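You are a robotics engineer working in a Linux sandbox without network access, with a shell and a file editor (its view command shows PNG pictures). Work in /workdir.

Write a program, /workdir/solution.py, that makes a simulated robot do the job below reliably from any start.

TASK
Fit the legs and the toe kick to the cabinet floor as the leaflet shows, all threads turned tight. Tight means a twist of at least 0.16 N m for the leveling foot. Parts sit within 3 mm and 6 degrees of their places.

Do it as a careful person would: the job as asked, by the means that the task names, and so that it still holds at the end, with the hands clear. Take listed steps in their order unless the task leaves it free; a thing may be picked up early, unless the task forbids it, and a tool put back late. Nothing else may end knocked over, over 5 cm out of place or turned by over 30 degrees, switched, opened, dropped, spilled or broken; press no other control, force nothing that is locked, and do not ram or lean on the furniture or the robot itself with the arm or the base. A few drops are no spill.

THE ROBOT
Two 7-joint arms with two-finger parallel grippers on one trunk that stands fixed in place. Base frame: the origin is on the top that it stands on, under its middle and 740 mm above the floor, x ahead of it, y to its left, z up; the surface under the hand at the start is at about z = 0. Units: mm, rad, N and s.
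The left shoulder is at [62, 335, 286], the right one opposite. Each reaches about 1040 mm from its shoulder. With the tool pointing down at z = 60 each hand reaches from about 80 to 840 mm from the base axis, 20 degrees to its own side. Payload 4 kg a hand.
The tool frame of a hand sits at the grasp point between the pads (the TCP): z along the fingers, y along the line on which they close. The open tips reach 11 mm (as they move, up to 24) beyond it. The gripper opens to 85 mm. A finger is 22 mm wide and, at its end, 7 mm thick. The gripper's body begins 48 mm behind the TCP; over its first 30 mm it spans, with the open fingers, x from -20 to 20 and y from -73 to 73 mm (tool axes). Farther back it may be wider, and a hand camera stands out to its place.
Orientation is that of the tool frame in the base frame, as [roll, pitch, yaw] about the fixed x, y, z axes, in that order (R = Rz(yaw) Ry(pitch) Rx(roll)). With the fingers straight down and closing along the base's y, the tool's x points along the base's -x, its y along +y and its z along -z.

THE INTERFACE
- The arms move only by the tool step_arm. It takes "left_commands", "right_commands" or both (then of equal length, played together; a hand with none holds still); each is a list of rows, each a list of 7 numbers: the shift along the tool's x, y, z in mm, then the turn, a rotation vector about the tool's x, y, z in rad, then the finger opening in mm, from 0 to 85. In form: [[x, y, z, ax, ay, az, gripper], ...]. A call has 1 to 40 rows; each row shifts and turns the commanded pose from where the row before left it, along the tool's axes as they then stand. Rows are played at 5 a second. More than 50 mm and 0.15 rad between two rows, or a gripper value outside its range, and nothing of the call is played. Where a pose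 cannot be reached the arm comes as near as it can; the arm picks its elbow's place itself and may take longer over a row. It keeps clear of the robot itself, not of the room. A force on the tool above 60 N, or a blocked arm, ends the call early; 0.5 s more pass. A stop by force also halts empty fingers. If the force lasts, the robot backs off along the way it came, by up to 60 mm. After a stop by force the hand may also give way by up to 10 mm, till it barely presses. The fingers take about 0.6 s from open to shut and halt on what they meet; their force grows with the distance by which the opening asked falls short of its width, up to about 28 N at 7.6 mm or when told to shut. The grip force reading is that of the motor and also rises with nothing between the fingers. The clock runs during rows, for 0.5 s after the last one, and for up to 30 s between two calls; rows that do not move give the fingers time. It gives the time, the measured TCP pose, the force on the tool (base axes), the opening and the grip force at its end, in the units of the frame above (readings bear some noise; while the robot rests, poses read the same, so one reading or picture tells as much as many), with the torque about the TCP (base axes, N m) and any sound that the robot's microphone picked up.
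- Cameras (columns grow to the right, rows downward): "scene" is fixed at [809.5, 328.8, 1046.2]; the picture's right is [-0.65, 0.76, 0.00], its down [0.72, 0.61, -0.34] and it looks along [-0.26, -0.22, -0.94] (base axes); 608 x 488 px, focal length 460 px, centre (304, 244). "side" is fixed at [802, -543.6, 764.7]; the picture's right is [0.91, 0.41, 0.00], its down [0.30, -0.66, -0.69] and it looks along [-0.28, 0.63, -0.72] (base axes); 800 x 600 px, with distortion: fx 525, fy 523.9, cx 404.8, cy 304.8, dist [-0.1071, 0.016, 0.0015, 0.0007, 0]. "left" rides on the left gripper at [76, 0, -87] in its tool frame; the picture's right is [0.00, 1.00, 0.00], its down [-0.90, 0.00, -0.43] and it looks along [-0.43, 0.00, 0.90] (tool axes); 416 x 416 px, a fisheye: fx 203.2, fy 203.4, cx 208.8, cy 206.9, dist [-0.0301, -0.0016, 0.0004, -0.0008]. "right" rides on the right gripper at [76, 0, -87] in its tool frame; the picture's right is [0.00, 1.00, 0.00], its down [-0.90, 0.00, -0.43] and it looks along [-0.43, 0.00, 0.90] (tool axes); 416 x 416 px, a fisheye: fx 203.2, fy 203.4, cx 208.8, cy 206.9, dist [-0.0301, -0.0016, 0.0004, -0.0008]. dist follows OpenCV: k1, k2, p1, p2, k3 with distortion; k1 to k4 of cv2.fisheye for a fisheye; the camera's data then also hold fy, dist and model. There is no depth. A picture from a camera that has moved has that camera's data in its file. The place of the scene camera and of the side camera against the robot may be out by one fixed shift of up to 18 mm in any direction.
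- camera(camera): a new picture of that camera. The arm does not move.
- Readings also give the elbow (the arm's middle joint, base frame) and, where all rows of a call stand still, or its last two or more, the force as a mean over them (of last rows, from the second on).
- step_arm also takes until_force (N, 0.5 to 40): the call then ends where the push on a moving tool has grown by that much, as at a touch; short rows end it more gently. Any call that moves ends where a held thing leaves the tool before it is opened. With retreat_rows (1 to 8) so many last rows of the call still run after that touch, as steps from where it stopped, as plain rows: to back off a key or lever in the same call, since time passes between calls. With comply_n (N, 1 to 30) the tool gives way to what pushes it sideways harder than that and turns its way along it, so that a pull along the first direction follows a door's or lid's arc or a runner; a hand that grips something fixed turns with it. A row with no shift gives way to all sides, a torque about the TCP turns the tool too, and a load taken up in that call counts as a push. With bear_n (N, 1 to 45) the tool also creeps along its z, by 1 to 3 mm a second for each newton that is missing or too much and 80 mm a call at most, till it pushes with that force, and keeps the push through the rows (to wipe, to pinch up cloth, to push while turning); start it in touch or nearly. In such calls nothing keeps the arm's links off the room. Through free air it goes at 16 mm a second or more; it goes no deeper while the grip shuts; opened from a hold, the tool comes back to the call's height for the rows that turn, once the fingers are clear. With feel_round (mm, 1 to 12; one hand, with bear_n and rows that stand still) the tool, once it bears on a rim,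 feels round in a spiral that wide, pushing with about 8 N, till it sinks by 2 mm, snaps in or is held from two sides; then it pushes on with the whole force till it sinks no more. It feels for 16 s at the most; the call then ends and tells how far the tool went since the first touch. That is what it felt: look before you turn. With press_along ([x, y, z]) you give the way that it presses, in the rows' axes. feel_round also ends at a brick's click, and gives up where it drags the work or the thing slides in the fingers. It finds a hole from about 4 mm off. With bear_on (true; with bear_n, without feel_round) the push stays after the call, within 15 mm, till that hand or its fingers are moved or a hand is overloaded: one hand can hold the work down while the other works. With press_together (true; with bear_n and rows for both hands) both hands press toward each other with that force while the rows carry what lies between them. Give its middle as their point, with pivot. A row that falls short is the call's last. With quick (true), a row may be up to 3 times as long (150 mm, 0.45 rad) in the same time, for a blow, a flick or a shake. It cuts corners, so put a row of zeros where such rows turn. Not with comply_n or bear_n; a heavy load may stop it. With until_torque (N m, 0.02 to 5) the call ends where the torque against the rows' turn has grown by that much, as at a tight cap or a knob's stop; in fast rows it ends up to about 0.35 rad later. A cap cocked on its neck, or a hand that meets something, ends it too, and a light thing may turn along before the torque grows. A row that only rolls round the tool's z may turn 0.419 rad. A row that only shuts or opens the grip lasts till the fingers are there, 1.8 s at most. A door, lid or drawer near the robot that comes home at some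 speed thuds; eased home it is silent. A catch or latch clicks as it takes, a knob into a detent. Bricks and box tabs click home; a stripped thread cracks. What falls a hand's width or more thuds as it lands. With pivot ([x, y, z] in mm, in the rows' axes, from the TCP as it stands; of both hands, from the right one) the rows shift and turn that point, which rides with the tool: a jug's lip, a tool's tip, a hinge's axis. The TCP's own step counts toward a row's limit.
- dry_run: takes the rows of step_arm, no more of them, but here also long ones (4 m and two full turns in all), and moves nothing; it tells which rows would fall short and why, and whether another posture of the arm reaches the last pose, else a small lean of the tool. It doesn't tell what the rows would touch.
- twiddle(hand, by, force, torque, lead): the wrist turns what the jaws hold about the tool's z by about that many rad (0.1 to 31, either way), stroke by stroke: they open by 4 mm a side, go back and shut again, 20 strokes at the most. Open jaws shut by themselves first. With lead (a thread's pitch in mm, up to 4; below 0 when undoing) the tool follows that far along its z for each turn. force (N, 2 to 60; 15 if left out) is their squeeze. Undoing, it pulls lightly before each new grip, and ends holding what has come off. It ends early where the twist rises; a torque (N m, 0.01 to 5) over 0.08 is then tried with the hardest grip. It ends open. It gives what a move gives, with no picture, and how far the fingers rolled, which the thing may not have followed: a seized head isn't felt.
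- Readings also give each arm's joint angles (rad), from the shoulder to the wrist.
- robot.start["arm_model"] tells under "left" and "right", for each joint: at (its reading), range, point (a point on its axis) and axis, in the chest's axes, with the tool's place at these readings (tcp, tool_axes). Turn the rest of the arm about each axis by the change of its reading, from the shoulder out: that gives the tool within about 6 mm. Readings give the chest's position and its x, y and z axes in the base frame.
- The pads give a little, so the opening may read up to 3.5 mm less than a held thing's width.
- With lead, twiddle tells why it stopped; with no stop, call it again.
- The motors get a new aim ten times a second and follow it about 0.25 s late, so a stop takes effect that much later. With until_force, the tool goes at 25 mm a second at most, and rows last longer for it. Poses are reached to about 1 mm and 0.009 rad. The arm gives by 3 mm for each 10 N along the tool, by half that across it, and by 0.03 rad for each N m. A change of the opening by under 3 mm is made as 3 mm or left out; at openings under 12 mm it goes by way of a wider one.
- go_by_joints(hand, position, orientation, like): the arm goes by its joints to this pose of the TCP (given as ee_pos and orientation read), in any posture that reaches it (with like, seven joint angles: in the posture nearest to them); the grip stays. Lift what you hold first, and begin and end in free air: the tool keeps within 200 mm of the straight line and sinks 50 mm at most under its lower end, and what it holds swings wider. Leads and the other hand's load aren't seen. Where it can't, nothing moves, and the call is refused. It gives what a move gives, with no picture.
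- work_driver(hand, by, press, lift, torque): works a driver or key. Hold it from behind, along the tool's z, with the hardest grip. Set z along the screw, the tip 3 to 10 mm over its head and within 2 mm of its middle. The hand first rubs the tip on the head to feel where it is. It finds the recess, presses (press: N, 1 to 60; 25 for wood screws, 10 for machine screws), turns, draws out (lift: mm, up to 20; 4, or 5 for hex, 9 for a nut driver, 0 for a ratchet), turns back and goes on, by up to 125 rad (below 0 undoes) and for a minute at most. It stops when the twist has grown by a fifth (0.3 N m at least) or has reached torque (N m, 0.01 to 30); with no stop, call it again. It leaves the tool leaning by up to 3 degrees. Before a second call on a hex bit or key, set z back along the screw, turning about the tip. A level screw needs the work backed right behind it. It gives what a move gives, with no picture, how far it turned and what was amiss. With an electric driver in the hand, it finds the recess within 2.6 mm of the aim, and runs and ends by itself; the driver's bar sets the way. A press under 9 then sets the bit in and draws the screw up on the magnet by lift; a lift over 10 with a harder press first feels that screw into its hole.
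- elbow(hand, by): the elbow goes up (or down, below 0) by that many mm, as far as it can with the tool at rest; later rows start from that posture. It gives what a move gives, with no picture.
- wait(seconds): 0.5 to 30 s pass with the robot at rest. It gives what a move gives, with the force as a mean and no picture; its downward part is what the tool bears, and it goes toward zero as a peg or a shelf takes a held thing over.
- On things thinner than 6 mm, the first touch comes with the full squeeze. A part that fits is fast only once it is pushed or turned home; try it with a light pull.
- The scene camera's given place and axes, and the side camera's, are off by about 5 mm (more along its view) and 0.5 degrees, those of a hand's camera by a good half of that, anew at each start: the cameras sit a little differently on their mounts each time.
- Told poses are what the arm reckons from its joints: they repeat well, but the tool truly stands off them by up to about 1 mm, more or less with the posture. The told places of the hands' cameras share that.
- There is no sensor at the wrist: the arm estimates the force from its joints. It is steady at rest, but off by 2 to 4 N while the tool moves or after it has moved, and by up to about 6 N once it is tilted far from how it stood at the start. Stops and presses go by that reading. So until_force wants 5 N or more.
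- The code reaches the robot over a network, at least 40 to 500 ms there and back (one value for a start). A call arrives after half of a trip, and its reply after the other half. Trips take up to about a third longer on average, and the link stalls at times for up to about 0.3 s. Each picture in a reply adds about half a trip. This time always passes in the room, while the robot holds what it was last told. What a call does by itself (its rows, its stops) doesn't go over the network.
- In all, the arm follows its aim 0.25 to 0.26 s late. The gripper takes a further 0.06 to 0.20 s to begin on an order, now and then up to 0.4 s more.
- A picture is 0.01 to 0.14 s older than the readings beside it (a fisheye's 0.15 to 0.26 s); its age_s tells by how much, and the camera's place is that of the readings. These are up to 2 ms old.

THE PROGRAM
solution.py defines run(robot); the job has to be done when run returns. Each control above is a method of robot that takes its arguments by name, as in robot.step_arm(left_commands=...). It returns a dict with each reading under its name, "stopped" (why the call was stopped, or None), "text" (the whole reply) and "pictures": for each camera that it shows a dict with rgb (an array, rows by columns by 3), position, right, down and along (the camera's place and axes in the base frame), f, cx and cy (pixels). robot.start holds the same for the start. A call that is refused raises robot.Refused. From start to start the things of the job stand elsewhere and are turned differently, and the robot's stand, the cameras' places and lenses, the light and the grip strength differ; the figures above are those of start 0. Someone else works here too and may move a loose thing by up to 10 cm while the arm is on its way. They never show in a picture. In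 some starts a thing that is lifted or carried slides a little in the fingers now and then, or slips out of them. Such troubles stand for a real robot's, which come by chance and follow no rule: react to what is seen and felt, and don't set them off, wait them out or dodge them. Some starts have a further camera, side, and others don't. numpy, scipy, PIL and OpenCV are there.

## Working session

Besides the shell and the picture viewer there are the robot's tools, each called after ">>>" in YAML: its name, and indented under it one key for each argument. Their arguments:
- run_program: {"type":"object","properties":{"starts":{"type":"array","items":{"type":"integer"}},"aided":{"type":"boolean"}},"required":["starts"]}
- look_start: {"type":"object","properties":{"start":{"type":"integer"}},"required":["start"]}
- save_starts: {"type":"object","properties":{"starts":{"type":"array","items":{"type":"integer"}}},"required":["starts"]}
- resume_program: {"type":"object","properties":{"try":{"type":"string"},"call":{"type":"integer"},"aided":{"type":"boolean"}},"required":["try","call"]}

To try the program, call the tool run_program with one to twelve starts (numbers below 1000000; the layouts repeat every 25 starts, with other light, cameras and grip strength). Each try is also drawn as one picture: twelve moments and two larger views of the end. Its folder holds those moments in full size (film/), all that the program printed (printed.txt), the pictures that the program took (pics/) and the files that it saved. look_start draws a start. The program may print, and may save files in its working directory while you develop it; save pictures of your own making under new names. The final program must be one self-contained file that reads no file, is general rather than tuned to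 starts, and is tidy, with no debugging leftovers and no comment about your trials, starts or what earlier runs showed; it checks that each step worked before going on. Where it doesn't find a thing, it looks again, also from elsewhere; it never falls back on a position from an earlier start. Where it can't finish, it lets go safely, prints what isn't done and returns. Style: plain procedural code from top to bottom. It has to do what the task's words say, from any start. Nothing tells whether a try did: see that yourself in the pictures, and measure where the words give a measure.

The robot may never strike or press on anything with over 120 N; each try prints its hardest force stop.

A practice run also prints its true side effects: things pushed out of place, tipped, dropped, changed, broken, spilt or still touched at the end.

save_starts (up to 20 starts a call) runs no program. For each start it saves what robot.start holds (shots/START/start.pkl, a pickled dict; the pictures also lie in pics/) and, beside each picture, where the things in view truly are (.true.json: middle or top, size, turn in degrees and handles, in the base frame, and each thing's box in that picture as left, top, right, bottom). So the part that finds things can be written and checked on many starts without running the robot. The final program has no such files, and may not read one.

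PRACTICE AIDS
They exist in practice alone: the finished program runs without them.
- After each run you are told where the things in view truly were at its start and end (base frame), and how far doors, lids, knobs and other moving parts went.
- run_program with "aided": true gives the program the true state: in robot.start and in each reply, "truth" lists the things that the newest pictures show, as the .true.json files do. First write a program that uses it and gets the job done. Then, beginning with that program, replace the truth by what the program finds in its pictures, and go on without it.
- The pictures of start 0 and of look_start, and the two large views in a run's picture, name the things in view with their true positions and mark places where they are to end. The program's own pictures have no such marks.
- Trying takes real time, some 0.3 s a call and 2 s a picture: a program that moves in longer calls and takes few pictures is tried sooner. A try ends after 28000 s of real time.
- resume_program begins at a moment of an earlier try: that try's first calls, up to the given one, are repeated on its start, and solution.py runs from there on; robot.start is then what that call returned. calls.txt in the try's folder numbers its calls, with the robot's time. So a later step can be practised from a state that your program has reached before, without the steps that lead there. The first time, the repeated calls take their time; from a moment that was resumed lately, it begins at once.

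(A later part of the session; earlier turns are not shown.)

>>> run_program:
  starts: [32,112,113,114,115,116,117,118,119,120,121,122]

```text
start 32: the program ran to its end; ended at 1070 s after 409 calls; force stops 0; side effects: none; picture: runs/030_start32/film.png
truly, at the start (base frame, mm): cabinet floor middle [504.0, -25.0, 23.0], turned 90.0 degrees; leg tube middle [339.0, -237.0, 45.0], turned 99.0 degrees; leg tube middle [644.0, -262.0, 45.0], turned 54.0 degrees; leg tube middle [465.0, -365.0, 49.0], turned 90.0 degrees; leg tube middle [678.0, -55.0, 45.0], turned 114.0 degrees; toe kick ring middle [597.0, 390.0, 44.0], turned 90.0 degrees; toe kick ring middle [512.0, 390.0, 44.0], turned 90.0 degrees; toe kick board middle [385.0, 295.0, 77.0], turned 90.0 degrees; leveling foot middle [600.0, 220.0, 27.0], turned 90.0 degrees; leveling foot middle [600.0, 305.0, 27.0], turned 90.0 degrees; leveling foot middle [562.0, 509.0, 21.0], turned 60.0 degrees; leveling foot middle [515.0, 305.0, 27.0], turned 90.0 degrees; foot rack middle [500.0, 305.0, 26.0], turned 90.0 degrees; cabinet leg leaflet middle [193.0, -22.0, 133.0], turned 88.0 degrees; leg stand middle [510.0, -320.0, 10.0], turned 90.0 degrees
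truly, at the end (base frame, mm): cabinet floor middle [504.0, -25.0, 23.0], turned 90.0 degrees; leg tube middle [576.0, -131.0, 63.0], turned 90.0 degrees; leg tube middle [432.0, 80.0, 63.0], turned 179.0 degrees; leg tube middle [577.0, 80.0, 63.0], turned -179.0 degrees; leg tube middle [432.0, -130.0, 63.0], turned 88.0 degrees; toe kick ring middle [584.0, -131.0, 50.0], turned 90.0 degrees; toe kick ring middle [585.0, 80.0, 50.0], turned 90.0 degrees; toe kick board middle [616.0, -26.0, 61.0], turned 90.0 degrees; leveling foot middle [576.0, -131.0, 101.0], turned 13.0 degrees; leveling foot middle [432.0, 80.0, 101.0], turned 74.0 degrees; leveling foot middle [432.0, -130.0, 101.0], turned -77.0 degrees; leveling foot middle [577.0, 80.0, 101.0], turned 76.0 degrees; foot rack middle [500.0, 305.0, 26.0], turned 90.0 degrees; leg stand middle [510.0, -320.0, 10.0], turned 90.0 degrees
time 1070.0 calls 409 cpu 80

start 112: the program ran to its end; ended at 1156 s after 447 calls; force stops 0; side effects: none; picture: runs/030_start112/film.png
truly, at the start (base frame, mm): cabinet floor middle [500.0, 65.0, 23.0], turned 91.0 degrees; leg tube middle [285.0, -231.0, 45.0], turned -70.0 degrees; leg tube middle [654.0, -181.0, 45.0], turned 118.0 degrees; leg tube middle [461.0, -267.0, 49.0], turned 91.0 degrees; leg tube middle [654.0, -264.0, 45.0], turned -35.0 degrees; toe kick ring middle [597.0, 490.0, 44.0], turned 90.0 degrees; toe kick ring middle [512.0, 490.0, 44.0], turned 90.0 degrees; toe kick board middle [385.0, 395.0, 77.0], turned 90.0 degrees; leveling foot middle [600.0, 320.0, 27.0], turned 90.0 degrees; leveling foot middle [467.0, 571.0, 21.0], turned 171.0 degrees; leveling foot middle [515.0, 320.0, 27.0], turned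 90.0 degrees; leveling foot middle [515.0, 405.0, 27.0], turned 90.0 degrees; cabinet leg leaflet middle [184.0, 48.0, 133.0], turned 97.0 degrees; foot rack middle [500.0, 405.0, 26.0], turned 90.0 degrees; leg stand middle [505.0, -222.0, 10.0], turned 91.0 degrees
truly, at the end (base frame, mm): cabinet floor middle [500.0, 65.0, 23.0], turned 91.0 degrees; leg tube middle [429.0, -41.0, 63.0], turned -90.0 degrees; leg tube middle [426.0, 169.0, 63.0], turned -179.0 degrees; leg tube middle [573.0, -40.0, 63.0], turned 91.0 degrees; leg tube middle [570.0, 171.0, 63.0], turned 1.0 degrees; toe kick ring middle [579.0, 171.0, 50.0], turned 91.0 degrees; toe kick ring middle [581.0, -39.0, 50.0], turned 91.0 degrees; toe kick board middle [611.0, 66.0, 61.0], turned 91.0 degrees; leveling foot middle [573.0, -40.0, 101.0], turned 75.0 degrees; leveling foot middle [429.0, -41.0, 101.0], turned 15.0 degrees; leveling foot middle [426.0, 169.0, 101.0], turned 75.0 degrees; leveling foot middle [570.0, 171.0, 101.0], turned 76.0 degrees; foot rack middle [500.0, 405.0, 26.0], turned 90.0 degrees; leg stand middle [505.0, -222.0, 10.0], turned 91.0 degrees
time 1155.7 calls 447 cpu 84

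start 113: the program ran to its end; ended at 1121 s after 407 calls; force stops 0; side effects: none; picture: runs/030_start113/film.png
truly, at the start (base frame, mm): cabinet floor middle [510.0, -20.0, 23.0], turned 90.0 degrees; leg tube middle [483.0, -515.0, 45.0], turned -103.0 degrees; leg tube middle [596.0, -208.0, 45.0], turned -4.0 degrees; leg tube middle [465.0, -365.0, 49.0], turned 90.0 degrees; leg tube middle [650.0, -312.0, 45.0], turned 138.0 degrees; toe kick ring middle [598.0, 390.0, 44.0], turned 90.0 degrees; toe kick ring middle [513.0, 390.0, 44.0], turned 90.0 degrees; toe kick board middle [385.0, 295.0, 77.0], turned 90.0 degrees; leveling foot middle [600.0, 220.0, 27.0], turned 90.0 degrees; leveling foot middle [684.0, 500.0, 21.0], turned -115.0 degrees; leveling foot middle [541.0, 478.0, 21.0], turned -54.0 degrees; leveling foot middle [515.0, 305.0, 27.0], turned 90.0 degrees; foot rack middle [500.0, 305.0, 26.0], turned 90.0 degrees; cabinet leg leaflet middle [216.0, 16.0, 133.0], turned 93.0 degrees; leg stand middle [510.0, -320.0, 10.0], turned 90.0 degrees
truly, at the end (base frame, mm): cabinet floor middle [510.0, -21.0, 23.0], turned 90.0 degrees; leg tube middle [438.0, 84.0, 63.0], turned -2.0 degrees; leg tube middle [582.0, 84.0, 63.0], turned 90.0 degrees; leg tube middle [582.0, -125.0, 63.0], turned -180.0 degrees; leg tube middle [438.0, -126.0, 63.0], turned 89.0 degrees; toe kick ring middle [590.0, -125.0, 50.0], turned 90.0 degrees; toe kick ring middle [590.0, 84.0, 50.0], turned 90.0 degrees; toe kick board middle [621.0, -21.0, 61.0], turned 90.0 degrees; leveling foot middle [438.0, 84.0, 101.0], turned 74.0 degrees; leveling foot middle [582.0, -125.0, 101.0], turned 166.0 degrees; leveling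 foot middle [438.0, -126.0, 101.0], turned -166.0 degrees; leveling foot middle [582.0, 84.0, 101.0], turned 78.0 degrees; foot rack middle [500.0, 305.0, 26.0], turned 90.0 degrees; leg stand middle [510.0, -320.0, 10.0], turned 90.0 degrees
time 1120.7 calls 407 cpu 85

start 114: the program ran to its end; ended at 1778 s after 498 calls; force stops 0; side effects: none; picture: runs/030_start114/film.png
truly, at the start (base frame, mm): cabinet floor middle [510.0, -20.0, 23.0], turned 90.0 degrees; leg tube middle [637.0, -306.0, 45.0], turned 11.0 degrees; leg tube middle [676.0, -224.0, 45.0], turned 80.0 degrees; leg tube middle [461.0, -343.0, 49.0], turned 94.0 degrees; leg tube middle [679.0, 16.0, 45.0], turned 13.0 degrees; toe kick ring middle [597.0, 390.0, 44.0], turned 90.0 degrees; toe kick ring middle [512.0, 390.0, 44.0], turned 90.0 degrees; toe kick board middle [385.0, 295.0, 77.0], turned 90.0 degrees; leveling foot middle [541.0, 519.0, 21.0], turned -162.0 degrees; leveling foot middle [600.0, 305.0, 27.0], turned 90.0 degrees; leveling foot middle [315.0, 249.0, 24.0], turned -96.0 degrees; leveling foot middle [515.0, 305.0, 27.0], turned 90.0 degrees; foot rack middle [500.0, 305.0, 26.0], turned 90.0 degrees; cabinet leg leaflet middle [199.0, -48.0, 133.0], turned 80.0 degrees; leg stand middle [503.0, -295.0, 10.0], turned 94.0 degrees
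truly, at the end (base frame, mm): cabinet floor middle [510.0, -20.0, 23.0], turned 90.0 degrees; leg tube middle [438.0, 85.0, 63.0], turned 88.0 degrees; leg tube middle [582.0, 85.0, 63.0], turned 178.0 degrees; leg tube middle [438.0, -125.0, 63.0], turned 88.0 degrees; leg tube middle [582.0, -125.0, 63.0], turned 1.0 degrees; toe kick ring middle [590.0, -125.0, 50.0], turned 90.0 degrees; toe kick ring middle [589.0, 85.0, 50.0], turned 90.0 degrees; toe kick board middle [620.0, -20.0, 61.0], turned 90.0 degrees; leveling foot middle [582.0, -125.0, 101.0], turned -168.0 degrees; leveling foot middle [582.0, 85.0, 101.0], turned 73.0 degrees; leveling foot middle [438.0, 85.0, 101.0], turned 177.0 degrees; leveling foot middle [438.0, -125.0, 101.0], turned 28.0 degrees; foot rack middle [500.0, 305.0, 26.0], turned 90.0 degrees; leg stand middle [503.0, -295.0, 10.0], turned 94.0 degrees
time 1777.6 calls 498 cpu 730

start 115: the program ran to its end; ended at 1353 s after 461 calls; force stops 0; side effects: none; picture: runs/030_start115/film.png
truly, at the start (base frame, mm): cabinet floor middle [505.0, -23.0, 23.0], turned 91.0 degrees; leg tube middle [308.0, -267.0, 45.0], turned -69.0 degrees; leg tube middle [643.0, -337.0, 45.0], turned -173.0 degrees; leg tube middle [465.0, -365.0, 49.0], turned 90.0 degrees; leg tube middle [517.0, -542.0, 45.0], turned 3.0 degrees; toe kick ring middle [598.0, 390.0, 44.0], turned 90.0 degrees; toe kick ring middle [513.0, 390.0, 44.0], turned 90.0 degrees; toe kick board middle [385.0, 295.0, 77.0], turned 90.0 degrees; leveling foot middle [584.0, 508.0, 21.0], turned -146.0 degrees; leveling foot middle [514.0, 220.0, 27.0], turned 126.0 degrees; leveling foot middle [401.0, 493.0, 21.0], turned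 88.0 degrees; leveling foot middle [515.0, 305.0, 27.0], turned 90.0 degrees; foot rack middle [500.0, 305.0, 26.0], turned 90.0 degrees; leg stand middle [510.0, -320.0, 10.0], turned 90.0 degrees; cabinet leg leaflet middle [185.0, -11.0, 133.0], turned 87.0 degrees
truly, at the end (base frame, mm): cabinet floor middle [504.0, -24.0, 23.0], turned 91.0 degrees; leg tube middle [433.0, -130.0, 63.0], turned -89.0 degrees; leg tube middle [431.0, 80.0, 63.0], turned -91.0 degrees; leg tube middle [577.0, -128.0, 63.0], turned 179.0 degrees; leg tube middle [574.0, 82.0, 63.0], turned 89.0 degrees; toe kick ring middle [584.0, -128.0, 50.0], turned 91.0 degrees; toe kick ring middle [581.0, 82.0, 50.0], turned 91.0 degrees; toe kick board middle [613.0, -23.0, 61.0], turned 91.0 degrees; leveling foot middle [433.0, -130.0, 101.0], turned 60.0 degrees; leveling foot middle [577.0, -128.0, 101.0], turned 13.0 degrees; leveling foot middle [431.0, 80.0, 101.0], turned 72.0 degrees; leveling foot middle [574.0, 82.0, 101.0], turned 72.0 degrees; foot rack middle [500.0, 305.0, 26.0], turned 90.0 degrees; leg stand middle [510.0, -320.0, 10.0], turned 90.0 degrees
time 1353.0 calls 461 cpu 145

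start 116: the program ran to its end; ended at 1831 s after 659 calls; force stops 0; side effects: none; picture: runs/030_start116/film.png
truly, at the start (base frame, mm): cabinet floor middle [510.0, -20.0, 23.0], turned 90.0 degrees; leg tube middle [647.0, -243.0, 45.0], turned -70.0 degrees; leg tube middle [397.0, -484.0, 45.0], turned 59.0 degrees; leg tube middle [465.0, -365.0, 49.0], turned 90.0 degrees; leg tube middle [256.0, -246.0, 45.0], turned -140.0 degrees; toe kick ring middle [598.0, 390.0, 44.0], turned 90.0 degrees; toe kick ring middle [513.0, 390.0, 44.0], turned 90.0 degrees; toe kick board middle [385.0, 295.0, 77.0], turned 90.0 degrees; leveling foot middle [520.0, 511.0, 21.0], turned -1.0 degrees; leveling foot middle [599.0, 500.0, 21.0], turned -15.0 degrees; leveling foot middle [515.0, 220.0, 27.0], turned 90.0 degrees; leveling foot middle [515.0, 305.0, 27.0], turned 90.0 degrees; foot rack middle [500.0, 305.0, 26.0], turned 90.0 degrees; cabinet leg leaflet middle [202.0, 19.0, 133.0], turned 89.0 degrees; leg stand middle [510.0, -320.0, 10.0], turned 90.0 degrees
truly, at the end (base frame, mm): cabinet floor middle [509.0, -22.0, 23.0], turned 90.0 degrees; leg tube middle [492.0, 117.0, 35.0], turned 3.0 degrees; leg tube middle [581.0, -127.0, 63.0], turned 180.0 degrees; leg tube middle [437.0, 83.0, 63.0], turned -180.0 degrees; leg tube middle [437.0, -127.0, 63.0], turned 179.0 degrees; toe kick ring middle [589.0, -127.0, 50.0], turned 89.0 degrees; toe kick ring middle [491.0, 138.0, 28.0], turned -179.0 degrees; toe kick board middle [385.0, 295.0, 77.0], turned 90.0 degrees; leveling foot middle [581.0, -127.0, 101.0], turned -135.0 degrees; leveling foot middle [437.0, -127.0, 101.0], turned -122.0 degrees; leveling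 foot middle [437.0, 83.0, 101.0], turned 75.0 degrees; leveling foot middle [516.0, 305.0, 27.0], turned 90.0 degrees; foot rack middle [500.0, 305.0, 26.0], turned 90.0 degrees; leg stand middle [510.0, -320.0, 10.0], turned 90.0 degrees
Not done: tube 0
Not done: foot 0
Not done: board 0
time 1831.0 calls 659 cpu 241

start 117: the program ran to its end; ended at 1039 s after 404 calls; force stops 0; side effects: none; picture: runs/030_start117/film.png
truly, at the start (base frame, mm): cabinet floor middle [512.0, -41.0, 23.0], turned 87.0 degrees; leg tube middle [657.0, -254.0, 45.0], turned -160.0 degrees; leg tube middle [334.0, -388.0, 45.0], turned -37.0 degrees; leg tube middle [465.0, -365.0, 49.0], turned 90.0 degrees; leg tube middle [440.0, -514.0, 45.0], turned -39.0 degrees; toe kick ring middle [598.0, 390.0, 44.0], turned 90.0 degrees; toe kick ring middle [513.0, 390.0, 44.0], turned 90.0 degrees; toe kick board middle [385.0, 295.0, 77.0], turned 90.0 degrees; leveling foot middle [675.0, 332.0, 21.0], turned -53.0 degrees; leveling foot middle [596.0, 489.0, 21.0], turned 164.0 degrees; leveling foot middle [515.0, 220.0, 27.0], turned 90.0 degrees; leveling foot middle [515.0, 305.0, 27.0], turned 90.0 degrees; cabinet leg leaflet middle [215.0, -22.0, 133.0], turned 87.0 degrees; foot rack middle [500.0, 305.0, 26.0], turned 90.0 degrees; leg stand middle [510.0, -320.0, 10.0], turned 90.0 degrees
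truly, at the end (base frame, mm): cabinet floor middle [512.0, -41.0, 23.0], turned 87.0 degrees; leg tube middle [590.0, 60.0, 63.0], turned -93.0 degrees; leg tube middle [434.0, -142.0, 63.0], turned -3.0 degrees; leg tube middle [577.0, -150.0, 63.0], turned 87.0 degrees; leg tube middle [446.0, 68.0, 63.0], turned 86.0 degrees; toe kick ring middle [585.0, -151.0, 50.0], turned 87.0 degrees; toe kick ring middle [597.0, 59.0, 50.0], turned 87.0 degrees; toe kick board middle [622.0, -48.0, 61.0], turned 87.0 degrees; leveling foot middle [434.0, -142.0, 101.0], turned -168.0 degrees; leveling foot middle [577.0, -150.0, 101.0], turned 41.0 degrees; leveling foot middle [590.0, 60.0, 101.0], turned 72.0 degrees; leveling foot middle [446.0, 68.0, 101.0], turned 70.0 degrees; foot rack middle [500.0, 305.0, 26.0], turned 90.0 degrees; leg stand middle [510.0, -320.0, 10.0], turned 90.0 degrees
time 1039.2 calls 404 cpu 88

start 118: the program ran to its end; ended at 1151 s after 430 calls; force stops 0; side effects: none; picture: runs/030_start118/film.png
truly, at the start (base frame, mm): cabinet floor middle [499.0, -51.0, 23.0], turned 91.0 degrees; leg tube middle [655.0, -260.0, 45.0], turned -58.0 degrees; leg tube middle [567.0, -494.0, 45.0], turned 14.0 degrees; leg tube middle [465.0, -365.0, 49.0], turned 90.0 degrees; leg tube middle [239.0, -274.0, 45.0], turned 10.0 degrees; toe kick ring middle [591.0, 389.0, 44.0], turned 90.0 degrees; toe kick ring middle [506.0, 389.0, 44.0], turned 90.0 degrees; toe kick board middle [378.0, 295.0, 77.0], turned 90.0 degrees; leveling foot middle [485.0, 529.0, 21.0], turned 166.0 degrees; leveling foot middle [695.0, 184.0, 21.0], turned -131.0 degrees; leveling foot middle [507.0, 219.0, 27.0], turned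 90.0 degrees; leveling foot middle [508.0, 304.0, 27.0], turned 90.0 degrees; leg stand middle [510.0, -320.0, 10.0], turned 90.0 degrees; foot rack middle [493.0, 304.0, 26.0], turned 90.0 degrees; cabinet leg leaflet middle [186.0, -18.0, 133.0], turned 88.0 degrees
truly, at the end (base frame, mm): cabinet floor middle [499.0, -51.0, 23.0], turned 91.0 degrees; leg tube middle [425.0, 53.0, 63.0], turned 1.0 degrees; leg tube middle [569.0, 56.0, 63.0], turned 1.0 degrees; leg tube middle [574.0, -154.0, 63.0], turned -179.0 degrees; leg tube middle [430.0, -157.0, 63.0], turned 2.0 degrees; toe kick ring middle [582.0, -154.0, 50.0], turned 91.0 degrees; toe kick ring middle [577.0, 56.0, 50.0], turned 91.0 degrees; toe kick board middle [611.0, -48.0, 61.0], turned 91.0 degrees; leveling foot middle [574.0, -154.0, 101.0], turned 13.0 degrees; leveling foot middle [430.0, -157.0, 101.0], turned 130.0 degrees; leveling foot middle [425.0, 53.0, 101.0], turned 75.0 degrees; leveling foot middle [569.0, 56.0, 101.0], turned 75.0 degrees; foot rack middle [493.0, 304.0, 26.0], turned 90.0 degrees; leg stand middle [510.0, -320.0, 10.0], turned 90.0 degrees
time 1150.9 calls 430 cpu 97

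start 119: the program ran to its end; ended at 1483 s after 496 calls; force stops 0; side effects: none; picture: runs/030_start119/film.png
truly, at the start (base frame, mm): cabinet floor middle [500.0, 19.0, 23.0], turned 90.0 degrees; leg tube middle [252.0, -236.0, 45.0], turned 158.0 degrees; leg tube middle [277.0, -333.0, 45.0], turned -17.0 degrees; leg tube middle [465.0, -315.0, 49.0], turned 90.0 degrees; leg tube middle [655.0, -233.0, 45.0], turned -37.0 degrees; toe kick ring middle [597.0, 440.0, 44.0], turned 90.0 degrees; toe kick ring middle [512.0, 440.0, 44.0], turned 90.0 degrees; toe kick board middle [385.0, 345.0, 77.0], turned 90.0 degrees; leveling foot middle [508.0, 564.0, 21.0], turned -52.0 degrees; leveling foot middle [689.0, 380.0, 24.0], turned -87.0 degrees; leveling foot middle [307.0, 286.0, 24.0], turned -100.0 degrees; leveling foot middle [515.0, 355.0, 27.0], turned 90.0 degrees; leg stand middle [510.0, -270.0, 10.0], turned 90.0 degrees; cabinet leg leaflet middle [182.0, 46.0, 133.0], turned 92.0 degrees; foot rack middle [500.0, 355.0, 26.0], turned 90.0 degrees
truly, at the end (base frame, mm): cabinet floor middle [500.0, 19.0, 23.0], turned 90.0 degrees; leg tube middle [429.0, -86.0, 63.0], turned 89.0 degrees; leg tube middle [573.0, -86.0, 63.0], turned 0.0 degrees; leg tube middle [428.0, 124.0, 63.0], turned 179.0 degrees; leg tube middle [572.0, 124.0, 63.0], turned -1.0 degrees; toe kick ring middle [580.0, 124.0, 50.0], turned 90.0 degrees; toe kick ring middle [581.0, -86.0, 50.0], turned 90.0 degrees; toe kick board middle [612.0, 19.0, 61.0], turned 90.0 degrees; leveling foot middle [429.0, -86.0, 101.0], turned -167.0 degrees; leveling foot middle [572.0, 124.0, 101.0], turned -46.0 degrees; leveling foot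 middle [428.0, 124.0, 101.0], turned 166.0 degrees; leveling foot middle [573.0, -86.0, 101.0], turned 136.0 degrees; foot rack middle [500.0, 355.0, 26.0], turned 90.0 degrees; leg stand middle [510.0, -270.0, 10.0], turned 90.0 degrees
time 1483.1 calls 496 cpu 501

start 120: the program ran to its end; ended at 974 s after 344 calls; force stops 0; side effects: none; picture: runs/030_start120/film.png
truly, at the start (base frame, mm): cabinet floor middle [523.0, -28.0, 23.0], turned 86.0 degrees; leg tube middle [659.0, -224.0, 45.0], turned 161.0 degrees; leg tube middle [325.0, -264.0, 45.0], turned 77.0 degrees; leg tube middle [469.0, -370.0, 49.0], turned 85.0 degrees; leg tube middle [658.0, -315.0, 45.0], turned 98.0 degrees; toe kick ring middle [592.0, 395.0, 44.0], turned 91.0 degrees; toe kick ring middle [507.0, 393.0, 44.0], turned 91.0 degrees; toe kick board middle [381.0, 296.0, 77.0], turned 91.0 degrees; leveling foot middle [319.0, 284.0, 18.0], turned 84.0 degrees; leveling foot middle [596.0, 310.0, 27.0], turned 91.0 degrees; leveling foot middle [512.0, 223.0, 27.0], turned 91.0 degrees; leveling foot middle [511.0, 308.0, 27.0], turned 91.0 degrees; foot rack middle [496.0, 308.0, 26.0], turned 91.0 degrees; cabinet leg leaflet middle [188.0, -5.0, 133.0], turned 86.0 degrees; leg stand middle [518.0, -329.0, 10.0], turned 85.0 degrees
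truly, at the end (base frame, mm): cabinet floor middle [513.0, -285.0, 89.0], turned -78.0 degrees; leg tube middle [662.0, -225.0, 45.0], turned 68.0 degrees; leg tube middle [231.0, -245.0, 16.0], turned 77.0 degrees; leg tube middle [464.0, -370.0, 50.0], turned 85.0 degrees; leg tube middle [673.0, -420.0, 16.0], turned 96.0 degrees; toe kick ring middle [592.0, 395.0, 44.0], turned 91.0 degrees; toe kick ring middle [507.0, 393.0, 44.0], turned 91.0 degrees; toe kick board middle [381.0, 296.0, 77.0], turned 91.0 degrees; leveling foot middle [319.0, 284.0, 18.0], turned 84.0 degrees; leveling foot middle [596.0, 310.0, 27.0], turned 91.0 degrees; leveling foot middle [512.0, 223.0, 27.0], turned 91.0 degrees; leveling foot middle [511.0, 308.0, 27.0], turned 91.0 degrees; foot rack middle [496.0, 308.0, 26.0], turned 91.0 degrees; leg stand middle [518.0, -329.0, 10.0], turned 85.0 degrees
Not done: tube 0
Not done: tube 1
Not done: tube 2
Not done: tube 3
Not done: ring 0
Not done: ring 1
Not done: foot 0
Not done: foot 1
Not done: foot 2
Not done: foot 3
Not done: board 0
time 973.5 calls 344 cpu 160

start 121: the program ran to its end; ended at 1214 s after 412 calls; force stops 0; side effects: none; picture: runs/030_start121/film.png
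truly, at the start (base frame, mm): cabinet floor middle [478.0, -34.0, 23.0], turned 89.0 degrees; leg tube middle [659.0, -274.0, 45.0], turned -116.0 degrees; leg tube middle [688.0, 31.0, 45.0], turned 44.0 degrees; leg tube middle [465.0, -365.0, 49.0], turned 90.0 degrees; leg tube middle [655.0, -119.0, 45.0], turned -96.0 degrees; toe kick ring middle [598.0, 390.0, 44.0], turned 90.0 degrees; toe kick ring middle [513.0, 390.0, 44.0], turned 90.0 degrees; toe kick board middle [385.0, 295.0, 77.0], turned 90.0 degrees; leveling foot middle [608.0, 518.0, 21.0], turned 174.0 degrees; leveling foot middle [600.0, 305.0, 27.0], turned 90.0 degrees; leveling foot middle [675.0, 321.0, 21.0], turned -111.0 degrees; leveling foot middle [515.0, 305.0, 27.0], turned 90.0 degrees; foot rack middle [500.0, 305.0, 26.0], turned 90.0 degrees; cabinet leg leaflet middle [186.0, -58.0, 133.0], turned 91.0 degrees; leg stand middle [510.0, -320.0, 10.0], turned 90.0 degrees
truly, at the end (base frame, mm): cabinet floor middle [476.0, -33.0, 23.0], turned 88.0 degrees; leg tube middle [408.0, 74.0, 63.0], turned -94.0 degrees; leg tube middle [545.0, -140.0, 63.0], turned -4.0 degrees; leg tube middle [402.0, -136.0, 63.0], turned 88.0 degrees; leg tube middle [551.0, 70.0, 63.0], turned -93.0 degrees; toe kick ring middle [552.0, -140.0, 50.0], turned 88.0 degrees; toe kick ring middle [558.0, 70.0, 50.0], turned 88.0 degrees; toe kick board middle [586.0, -36.0, 61.0], turned 88.0 degrees; leveling foot middle [545.0, -140.0, 101.0], turned 162.0 degrees; leveling foot middle [408.0, 74.0, 101.0], turned 70.0 degrees; leveling foot middle [402.0, -136.0, 101.0], turned 117.0 degrees; leveling foot middle [551.0, 70.0, 101.0], turned 72.0 degrees; foot rack middle [500.0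, 305.0, 26.0], turned 90.0 degrees; leg stand middle [510.0, -320.0, 10.0], turned 90.0 degrees
time 1214.1 calls 412 cpu 88

start 122: the program ran to its end; ended at 1186 s after 399 calls; force stops 0; side effects: none; picture: runs/030_start122/film.png
truly, at the start (base frame, mm): cabinet floor middle [496.0, -42.0, 23.0], turned 87.0 degrees; leg tube middle [530.0, -491.0, 45.0], turned -63.0 degrees; leg tube middle [653.0, -359.0, 45.0], turned 45.0 degrees; leg tube middle [465.0, -365.0, 49.0], turned 90.0 degrees; leg tube middle [634.0, -454.0, 45.0], turned -61.0 degrees; toe kick ring middle [598.0, 390.0, 44.0], turned 90.0 degrees; toe kick ring middle [513.0, 390.0, 44.0], turned 90.0 degrees; toe kick board middle [385.0, 295.0, 77.0], turned 90.0 degrees; leveling foot middle [600.0, 220.0, 27.0], turned 90.0 degrees; leveling foot middle [676.0, 337.0, 21.0], turned -157.0 degrees; leveling foot middle [254.0, 329.0, 21.0], turned -150.0 degrees; leveling foot middle [515.0, 305.0, 27.0], turned 90.0 degrees; foot rack middle [500.0, 305.0, 26.0], turned 90.0 degrees; cabinet leg leaflet middle [193.0, -54.0, 133.0], turned 94.0 degrees; leg stand middle [510.0, -320.0, 10.0], turned 90.0 degrees
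truly, at the end (base frame, mm): cabinet floor middle [496.0, -42.0, 23.0], turned 87.0 degrees; leg tube middle [429.0, 66.0, 63.0], turned -3.0 degrees; leg tube middle [419.0, -144.0, 63.0], turned -3.0 degrees; leg tube middle [563.0, -150.0, 63.0], turned 86.0 degrees; leg tube middle [573.0, 60.0, 63.0], turned -94.0 degrees; toe kick ring middle [580.0, 59.0, 50.0], turned 87.0 degrees; toe kick ring middle [571.0, -151.0, 50.0], turned 87.0 degrees; toe kick board middle [606.0, -48.0, 61.0], turned 87.0 degrees; leveling foot middle [563.0, -150.0, 101.0], turned -20.0 degrees; leveling foot middle [419.0, -144.0, 101.0], turned 107.0 degrees; leveling foot middle [429.0, 66.0, 101.0], turned -169.0 degrees; leveling foot middle [573.0, 60.0, 101.0], turned 73.0 degrees; foot rack middle [500.0, 305.0, 26.0], turned 90.0 degrees; leg stand middle [510.0, -320.0, 10.0], turned 90.0 degrees
time 1186.1 calls 399 cpu 89
```

View /workdir/runs/030_start120/film.png

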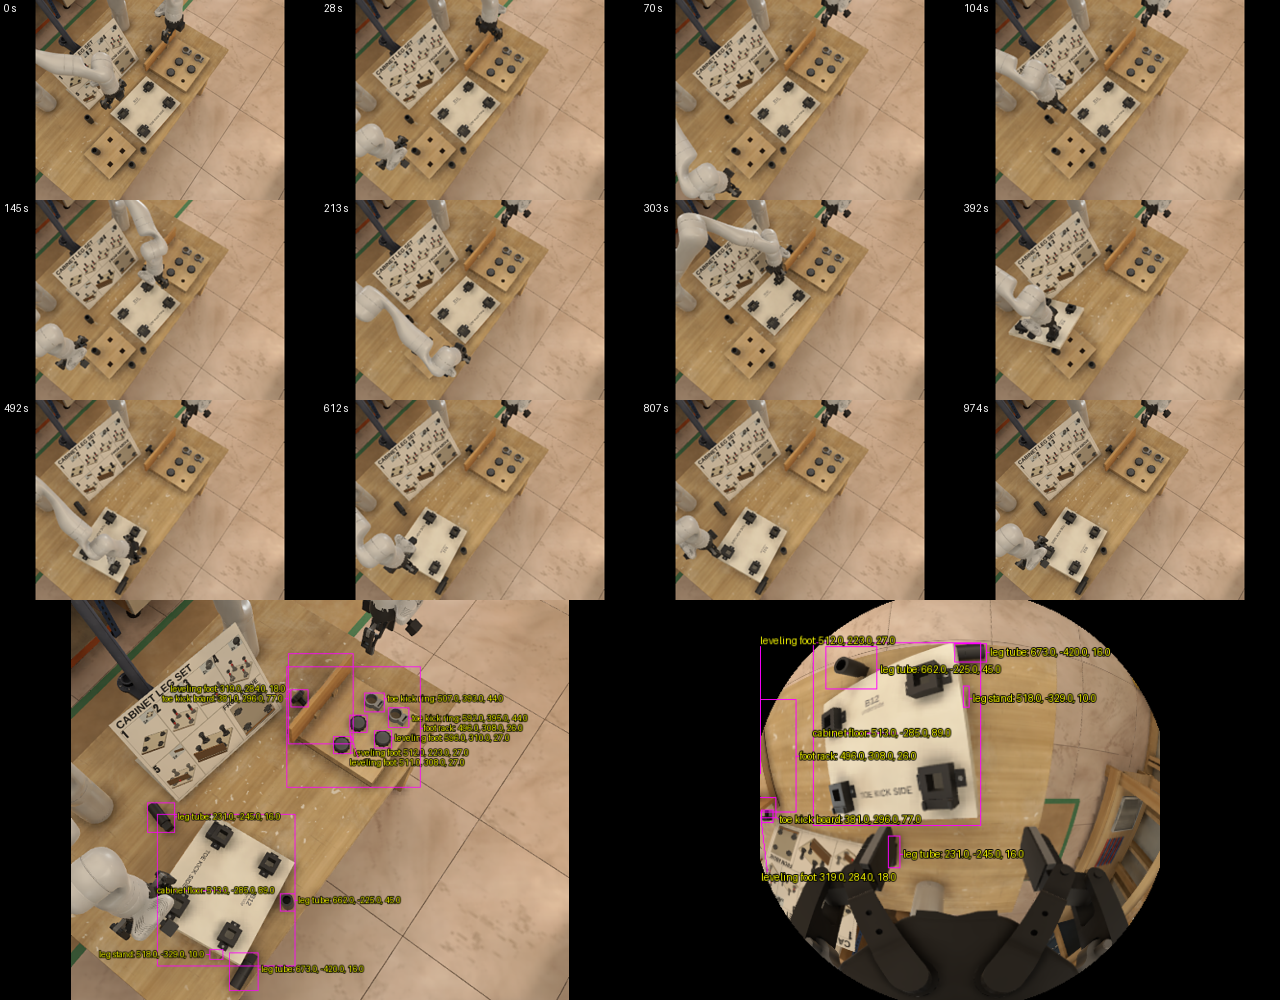

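```bash
cd /workdir; cat runs/030_start120/log.txt | sed 's/  */ /g' | cut -c1-200 | head -90
```

```text
[ 15.3 #2] > survey 
[ 107.1 #43] > calibrate_cameras [20]
[ 107.1 #43] fit sockets 20 (518.1 -28.2 0.0|y-4.1 t0.0) m0.35 d [-1.9 1.8 0. ] 
[ 107.1 #43] < find_big floor [20] [arm base(59.9 329.9 0.0|y0.0 t0.0) arm base(59.9 -330.1 0.0|y0.0 t0.0)] => [(518.1 -28.2 0.0|y-4.1 t0.0) 0.78]
[ 136.9 #53] < calibrate right (518.1 -28.2 0.0|y-4.1 t0.0) [15] => [(524.1 -28.6 0.0|y-4.1 t0.0) 0.89]
[ 167.7 #64] < calibrate left (518.1 -28.2 0.0|y-4.1 t0.0) [15] => [(522.1 -27.6 0.0|y-4.1 t0.0) 0.86]
[ 167.7 #64] < calibrate_cameras => True
[ 167.7 #64] fit sockets 20 (523.2 -28.3 -0.0|y-3.9 t0.0) m0.80 d [ 3.2 1.7 -0. ] 
[ 167.7 #64] < find_big floor [20] [arm base(59.9 329.9 0.0|y0.0 t0.0) arm base(59.9 -330.1 0.0|y0.0 t0.0)] => [(523.2 -28.3 -0.0|y-3.9 t0.0) 0.89]
[ 167.7 #64] fit rack 20 (495.1 308.7 -0.0|y0.9 t0.0) m0.66 d [-4.9 -1.3 -0. ] 
[ 167.7 #64] < find_big rack [20] [floor(523.2 -28.3 0.0|y-3.9 t0.0) arm base(59.9 329.9 0.0|y0.0 t0.0) arm base(59.9 -330.1 0.0|y0.0 t0.0)] => [(495.1 308.7 -0.0|y0.9 t0.0) 0.67]
[ 167.7 #64] fit stand 20 (518.6 -329.0 -0.0|y175.2 t0.0) m0.63 d [-1.4 1. -0. ] 
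[ 167.7 #64] < find_big stand [20] [floor(523.2 -28.3 0.0|y-3.9 t0.0) arm base(59.9 329.9 0.0|y0.0 t0.0) arm base(59.9 -330.1 0.0|y0.0 t0.0) rack(495.1 308.7 -0.0|y0.9 t0.0)] => [(518.6 -329.0 -0.0|y1
[ 167.7 #64] fit leaflet 20 (185.7 -6.9 0.0|y-3.6 t0.0) m0.47 d [-4.3 -1.9 0. ] 
[ 167.7 #64] < find_big leaflet [20] [5] => [(185.7 -6.9 0.0|y-3.6 t0.0) 0.80]
[ 167.7 #64] identify [374. 300. 62.] board(385.4 297.7 33.1|y0.9 t0.0) m0.63 p0.57 
[ 167.7 #64] identify [ 662. -312. 46.] tube(658.9 -314.5 0.1|y10.2 t0.3) m0.89 p0.60 
[ 167.7 #64] identify [ 662. -224. 49.] tube(660.2 -224.0 0.2|y-16.1 t0.2) m0.89 p0.58 
[ 167.7 #64] identify [ 324. -265. 50.] tube(326.1 -264.5 0.2|y-13.8 t0.1) m0.88 p0.47 
[ 167.7 #64] identify [ 470. -370. 55.] tube(470.2 -370.2 4.1|y175.2 t0.2) m0.88 p0.50 
[ 167.7 #64] identify [511. 310. 51.] foot(510.5 309.8 6.5|y16.0 t1.2) m0.92 p0.72 
[ 167.7 #64] identify [594. 311. 51.] foot(594.9 310.8 6.7|y15.8 t0.1) m0.92 p0.69 
[ 167.7 #64] identify [511. 226. 51.] foot(511.0 224.3 6.5|y16.1 t0.6) m0.92 p0.72 
[ 167.7 #64] identify [591. 396. 59.] ring(583.6 396.0 34.2|y0.8 t2.0) m0.89 p0.47 
[ 167.7 #64] identify [508. 394. 58.] ring(498.7 394.4 33.8|y0.7 t1.1) m0.87 p0.50 
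[ 167.7 #64] identify [313. 284. 29.] foot(336.0 284.5 7.9|y-86.3 t62.3) m0.79 p0.70 
[ 167.7 #64] > search_legs 
[ 167.7 #64] > fit_part tube 2
[ 167.7 #64] < choose tube 2 => [tube(660.2 -224.0 0.2|y-16.1 t0.2) plan<right w32 o56 cost0.0 lean0> True]
[ 167.7 #64] > inspect right tube(660.2 -224.0 0.2|y-16.1 t0.2)
[ 210.8 #70] refine tube 2 (660.2 -223.9 -0.2|y-19.2 t0.3) m0.94 d [ 0. 0. -0.3] 
[ 210.8 #70] < choose tube 2 => [tube(660.2 -223.9 -0.2|y-19.2 t0.3) plan<right w32 o56 cost0.0 lean0> True]
[ 210.8 #70] > take tube(660.2 -223.9 -0.2|y-19.2 t0.3) plan<right w32 o56 cost0.0 lean0>
[ 216.8 #73] fit tube 1 (659.3 -223.9 -0.2|y-19.6 t0.2) m0.92 d [-0.9 -0. -0.1] 
[ 225.8 #77] < take => True
[ 225.8 #77] > insert tube(659.4 -224.0 80.1|y-19.5 t0.1) plan<right w32 o56 cost0.0 lean0> 2
[ 233.9 #81] refine tube 1 (457.8 50.2 76.0|y86.3 t0.2) m0.89 d [ 0.6 -0.9 1.1] 
[ 233.9 #81] < measure_in_hand right tube(457.2 51.1 74.9|y86.0 t0.1) view => (457.8 50.2 76.0|y86.0 t0.2)
[ 233.9 #81] fit sockets 1 (523.6 -29.0 -0.0|y-3.8 t0.0) m0.02 d [ 0.4 -0.7 -0. ] 
[ 271.6 #96] fit sockets 7 (453.2 -27.3 0.0|y-4.7 t0.0) m0.80 d [3.2 2.7 0. ] 
[ 271.6 #96] < find_big floor [7] [16] => [(453.2 -27.3 0.0|y-4.7 t0.0) 0.73]
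[ 280.7 #99] refine tube 1 (387.6 53.2 75.0|y91.7 t0.3) m0.88 d [0.1 0. 0.3] 
[ 280.7 #99] < measure_in_hand right tube(387.5 53.1 74.7|y85.2 t0.1) view => (387.6 53.2 75.0|y85.2 t0.3)
[ 280.7 #99] fit sockets 1 (453.3 -26.9 -0.0|y-4.7 t0.0) m0.92 d [ 0. 0.3 -0. ] 
[ 280.7 #99] > push_in right tube(387.6 53.2 75.0|y85.2 t0.3) (390.1 83.6 40.0|y85.3 t0.0) (390.1 83.6 18.0|y85.3 t0.0)
[ 285.4 #101] * step_arm right {'until_force': 6} p [389.3 84.1 119.7] F [ 0.8 -0.8 0.2] w 31.7 dt2.2 stopped in row 5 (right hand): TOUCH
[ 285.4 #101] < lower right tube(387.6 53.2 75.0|y85.2 t0.3) (390.1 83.6 31.0|y85.3 t0.0) 2 6 => 9.28
[ 302.9 #102] * step_arm right {'bear_n': 10, 'feel_round': 3} p [388.6 82.7 119.5] F [2.5 2.4 6.6] w 31.7 dt17.5 the right tool went since the first touch: [-0.8, -1.2, -0.1]
[ 302.9 #102] < push_in => 22.09
[ 306.3 #105] refine tube 1 (387.1 52.5 75.0|y92.5 t0.6) m0.83 d [-0.6 -0.3 -0.5] 
[ 306.3 #105] < measure_in_hand right tube(387.7 52.8 75.5|y85.2 t0.1) view => (387.1 52.5 75.0|y85.2 t0.6)
[ 306.3 #105] fit sockets 1 (453.0 -26.9 -0.0|y-4.7 t0.0) m0.86 d [-0.2 0.1 -0. ] 
[ 306.3 #105] > push_in right tube(387.1 52.5 75.0|y85.2 t0.6) (389.9 83.7 40.0|y85.3 t0.0) (389.9 83.7 18.0|y85.3 t0.0)
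[ 313.5 #109] * step_arm right {'until_force': 6} p [388.8 84.3 119.5] F [-0.2 -1. -0.2] w 31.7 dt2.0 stopped in row 5 (right hand): TOUCH
[ 313.5 #109] < lower right tube(387.1 52.5 75.0|y85.2 t0.6) (389.9 83.7 31.0|y85.3 t0.0) 2 6 => 8.59
[ 331.0 #110] * step_arm right {'bear_n': 10, 'feel_round': 3} p [388.4 82.6 119.5] F [ 3.3 -2.3 9.1] w 31.2 dt17.5 the right tool went since the first touch: [-0.7, -2.0, 0.0]
[ 331.0 #110] < push_in => 21.59
[ 334.6 #113] refine tube 1 (387.9 49.7 76.2|y92.7 t2.8) m0.83 d [ 0.8 -3. 0.8] 
[ 334.6 #113] < measure_in_hand right tube(387.0 52.8 75.4|y85.0 t0.1) view => (387.9 49.7 76.2|y85.0 t2.8)
[ 334.6 #113] fit sockets 1 (453.4 -27.0 -0.0|y-4.7 t0.0) m0.89 d [ 0.3 -0.2 -0. ] 
[ 334.6 #113] > push_in right tube(387.9 49.7 76.2|y85.0 t2.8) (390.2 83.5 40.0|y91.3 t0.0) (390.2 83.5 18.0|y91.3 t0.0)
[ 340.4 #116] * step_arm right {'until_force': 6} p [389.4 82.9 119.7] F [ 0.8 -2.2 0.5] w 31.2 dt2.1 stopped in row 6 (right hand): TOUCH
[ 340.4 #116] < lower right tube(387.9 49.7 76.2|y85.0 t2.8) (390.2 83.5 31.0|y91.3 t0.0) 2 6 => 9.49
[ 347.9 #117] * step_arm right {'bear_n': 10, 'feel_round': 3} p [398.5 78.7 120. ] F [ 2.7 -0.8 5.1] w 31.2 dt7.5 the right tool went since the first touch: [8.6, -4.8, 0.2]
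[ 347.9 #117] < push_in => 22.81
[ 351.5 #120] refine tube 1 (387.1 49.3 75.3|y93.1 t0.3) m0.83 d [-0.5 0.1 0. ] 
[ 351.5 #120] < measure_in_hand right tube(387.6 49.2 75.3|y85.3 t0.2) view => (387.1 49.3 75.3|y85.3 t0.3)
[ 351.5 #120] fit sockets 1 (453.4 -27.1 -0.0|y-4.7 t0.0) m0.90 d [ 0. -0.1 -0. ] 
[ 351.5 #120] > push_in right tube(387.1 49.3 75.3|y85.3 t0.3) (390.3 83.5 40.0|y79.3 t0.0) (390.3 83.5 18.0|y79.3 t0.0)
[ 358.9 #124] * step_arm right {'until_force': 6} p [390.1 84.4 119.6] F [-0.5 -1.8 0. ] w 31.2 dt2.1 stopped in row 6 (right hand): TOUCH
[ 358.9 #124] < lower right tube(387.1 49.3 75.3|y85.3 t0.3) (390.3 83.5 31.0|y79.3 t0.0) 2 6 => 9.44
[ 372.4 #125] * step_arm right {'bear_n': 10, 'feel_round': 3} p [389.8 85.6 108.2] F [ 0.2 -0.9 -2. ] w 31.2 dt13.5 the right tool went since the first touch: [0.1, 1.1, -11.3] stopped in row 10 (rig
[ 374.1 #126] * step_arm right {'until_force': 8} p [389.9 85.4 108.6] F [ 0.5 -1.3 -0.8] w 31.2 dt1.7 stopped in row 4 (right hand): TOUCH
[ 374.1 #126] < lower right tube(390.0 85.2 29.0|y74.5 t0.5) (390.1 84.3 16.0|y79.3 t0.0) 2 8 => 13.43
[ 375.8 #127] * step_arm right {'until_force': 8} p [390.1 85. 108.4] F [ 0.5 -1.2 -0.5] w 31.2 dt1.7 stopped in row 4 (right hand): TOUCH
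[ 375.8 #127] < lower right tube(390.1 85.0 29.4|y74.8 t0.5) (390.1 84.3 16.0|y79.3 t0.0) 2 8 => 13.23
[ 377.5 #128] * step_arm right {'until_force': 8} p [390.2 84.7 108.4] F [-0.6 -1.1 0.1] w 31.2 dt1.7 stopped in row 4 (right hand): TOUCH
[ 377.5 #128] < lower right tube(390.0 84.8 29.2|y75.0 t0.7) (390.1 84.3 16.0|y79.3 t0.0) 2 8 => 13.23
[ 377.5 #128] < push_in => 11.23
[ 381.4 #131] refine tube 1 (385.1 51.1 75.9|y107.2 t0.9) m0.33 d [-0. -0.4 0.2] 
[ 381.4 #131] refine tube 1 (388.6 70.3 95.0|y139.2 t3.1) m0.41 d [ 3.5 18.7 19.4] 
[ 381.4 #131] refine tube 1 (384.7 53.3 70.4|y84.9 t0.9) m0.09 d [-0.5 1.4 -0.3] 
[ 381.4 #131] refine tube 1 (384.9 53.1 66.7|y84.5 t1.8) m0.07 d [-0.2 0.9 1. ] 
[ 381.4 #131] refine tube 1 (387.6 67.5 100.5|y116.4 t3.2) m0.43 d [ 2.5 15.2 36.8] 
[ 381.4 #131] refine tube 1 (387.8 85.4 93.2|y131.3 t20.0) m0.49 d [ 1. 14.8 15. ] 
[ 381.4 #131] refine tube 1 (387.8 65.8 91.0|y131.5 t0.4) m0.45 d [ 4.3 33.3 12.6] 
[ 381.4 #131] < measure_in_hand right tube(385.1 51.5 75.6|y85.1 t0.7) view => (387.8 85.4 93.2|y131.3 t20.0)
[ 381.4 #131] fit sockets 1 (450.9 -27.6 -0.0|y-4.3 t0.0) m0.08 d [-2.5 -0.5 -0. ] 
[ 419.9 #146] fit sockets 7 (471.3 -66.3 -0.0|y9.0 t0.0) m0.05 d [ 1.3 -1.3 -0. ] 
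[ 419.9 #146] < find_big floor [7] [16] => [(471.3 -66.3 -0.0|y9.0 t0.0) 0.26]
```

```bash
cd /workdir; grep -n "#125\]\|#129\]\|#130\]" runs/030_start120/log.txt | cut -c1-600; sed -n '118,135p' runs/030_start120/calls.txt | cut -c1-250; ls -la runs/030_start120 | head -30; cat dev/lib.py
```

```text
72:[ 372.4 #125]         * step_arm right {'bear_n': 10, 'feel_round': 3} p [389.8  85.6 108.2] F [ 0.2 -0.9 -2. ] w 31.2 dt13.5 the right tool went since the first touch: [0.1, 1.1, -11.3] stopped in row 10 (right hand): it sank and bears again, or is held from two sides
118 350.1 s step_arm
119 351.5 s go_by_joints
120 352.0 s camera
121 354.2 s step_arm
122 355.5 s step_arm
123 356.8 s step_arm
124 358.9 s step_arm
125 372.4 s step_arm
126 374.1 s step_arm
127 375.8 s step_arm
128 377.5 s step_arm
129 379.8 s step_arm
130 381.4 s go_by_joints
131 381.9 s camera
132 384.7 s step_arm
133 392.4 s go_by_joints
134 392.9 s camera
135 395.9 s go_by_joints
total 77784
drwxr-xr-x  4 agent agent     4096 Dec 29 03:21 .
drwxr-xr-x 86 agent agent     4096 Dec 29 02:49 ..
-rw-r--r--  1 agent agent     7422 Jan  1  1970 calls.txt
drwxr-xr-x  2 agent agent     4096 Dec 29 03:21 film
-rw-r--r--  1 agent agent  1359384 Jan  1  1970 film.png
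-rw-r--r--  1 agent agent     8610 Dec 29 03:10 job_174.pkl
-rw-r--r--  1 agent agent     8407 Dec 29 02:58 job_64.pkl
-rw-r--r--  1 agent agent    15518 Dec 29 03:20 log.txt
drwxr-xr-x  2 agent agent    12288 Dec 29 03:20 pics
-rw-r--r--  1 agent agent      217 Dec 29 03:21 printed.txt
-rw-r--r--  1 agent agent 78114648 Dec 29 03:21 rec.pkl
-rw-r--r--  1 agent agent    93922 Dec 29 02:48 solution.py
import glob,pickle,sys,time
for _f in sorted(glob.glob('/workdir/src/[a-z]_*.py')): exec(compile(open(_f).read(),_f,'exec'))
sys.path.insert(0,'/workdir/dev')
from cam import gam,grid
np.set_printoptions(precision=2,suppress=True,linewidth=200)
def loadview(f):
    p,t=pickle.load(open(f,'rb')); v=view_of(p,p['hand'],p['tool'],p['width']); v['truth']=t; v['name']=f.split('/')[-1][:-4]; return v
def loadrun(d):
    job={'mounts':{h:np.eye(4) for h in HANDS}}
    sv=[loadview(f) for f in sorted(glob.glob(d+'/sv_*.pkl'))]; cal=[loadview(f) for f in sorted(glob.glob(d+'/cal_*.pkl'))]
    job['wood']={h:wood_colour([v for v in sv if v['hand']==h]) for h in HANDS}
    for v in sv+cal: develop(job,v)
    T={}
    for v in sv+cal:
        for o in v['truth']: T.setdefault((o['name'],tuple(np.round(np.array(o['centre'])/30))),o)
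    return job,sv,cal,list(T.values())
RUNS=['/workdir/runs/012_start26']+sorted(glob.glob('/workdir/runs/013_*'))
def overlay(v,things,s=2,others=()):
    im=cv2.resize(gam(v['rgb'][...,::-1],0.7),None,fx=s,fy=s,interpolation=cv2.INTER_CUBIC)
    for k,T in things:
        P,o,_=outline(SHAPES[k],T,v,others)
        for a in project(v,apply(T,P)): cv2.circle(im,tuple(((a+.5)*s).astype(int)),1 if s>2 else 0,(0,255,0),-1)
    return im
def crop(im,v,p,s,size):
    c=(project(v,np.array(p,float))*s).astype(int).clip(size//2,int(416*s)-size//2); return im[c[1]-size//2:c[1]+size//2,c[0]-size//2:c[0]+size//2]
def records(d):
    f=open(glob.glob(f'/workdir/runs/*{d}*/rec.pkl')[-1] if not d.startswith('/') else d+'/rec.pkl','rb'); L=[]
    try:
        while True: L.append(pickle.load(f))
    except (EOFError,pickle.UnpicklingError): pass
    return L
def recviews(d):
    """views by call number"""
    L=records(d); job={'last':L[0]}; V={}
    for n,(name,k,r) in enumerate(L[1:],1):
        if isinstance(r,str): continue
        if name=='camera':
            h=k['camera']; V[n]=view_of(r['pictures'][h],h,tool_pose(job,h),job['last'][h+'_grip_width']); V[n]['truth']=r.get('truth')
        else: job['last']=r
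    return V
def recjob(d):
    V=recviews(d); L=list(V.values()); sv=L[:20]
    job={'mounts':{h:np.eye(4) for h in HANDS},'wood':{h:wood_colour([v for v in sv if v['hand']==h]) for h in HANDS}}
    for v in L[:30]: develop(job,v)
    F,q=find_big('floor',sv)
    for h in HANDS: calibrate(job,h,F,[v for v in L[:30] if v['hand']==h])
    for v in L: develop(job,v)
    job['F']=F
    return job,V
def loadjob(d,n=None):
    f=sorted(glob.glob(f'/workdir/runs/*{d}*/job_{n or "*"}.pkl'),key=lambda f:int(f.split('job_')[1][:-4]))[-1]
    return pickle.load(open(f,'rb'))
```

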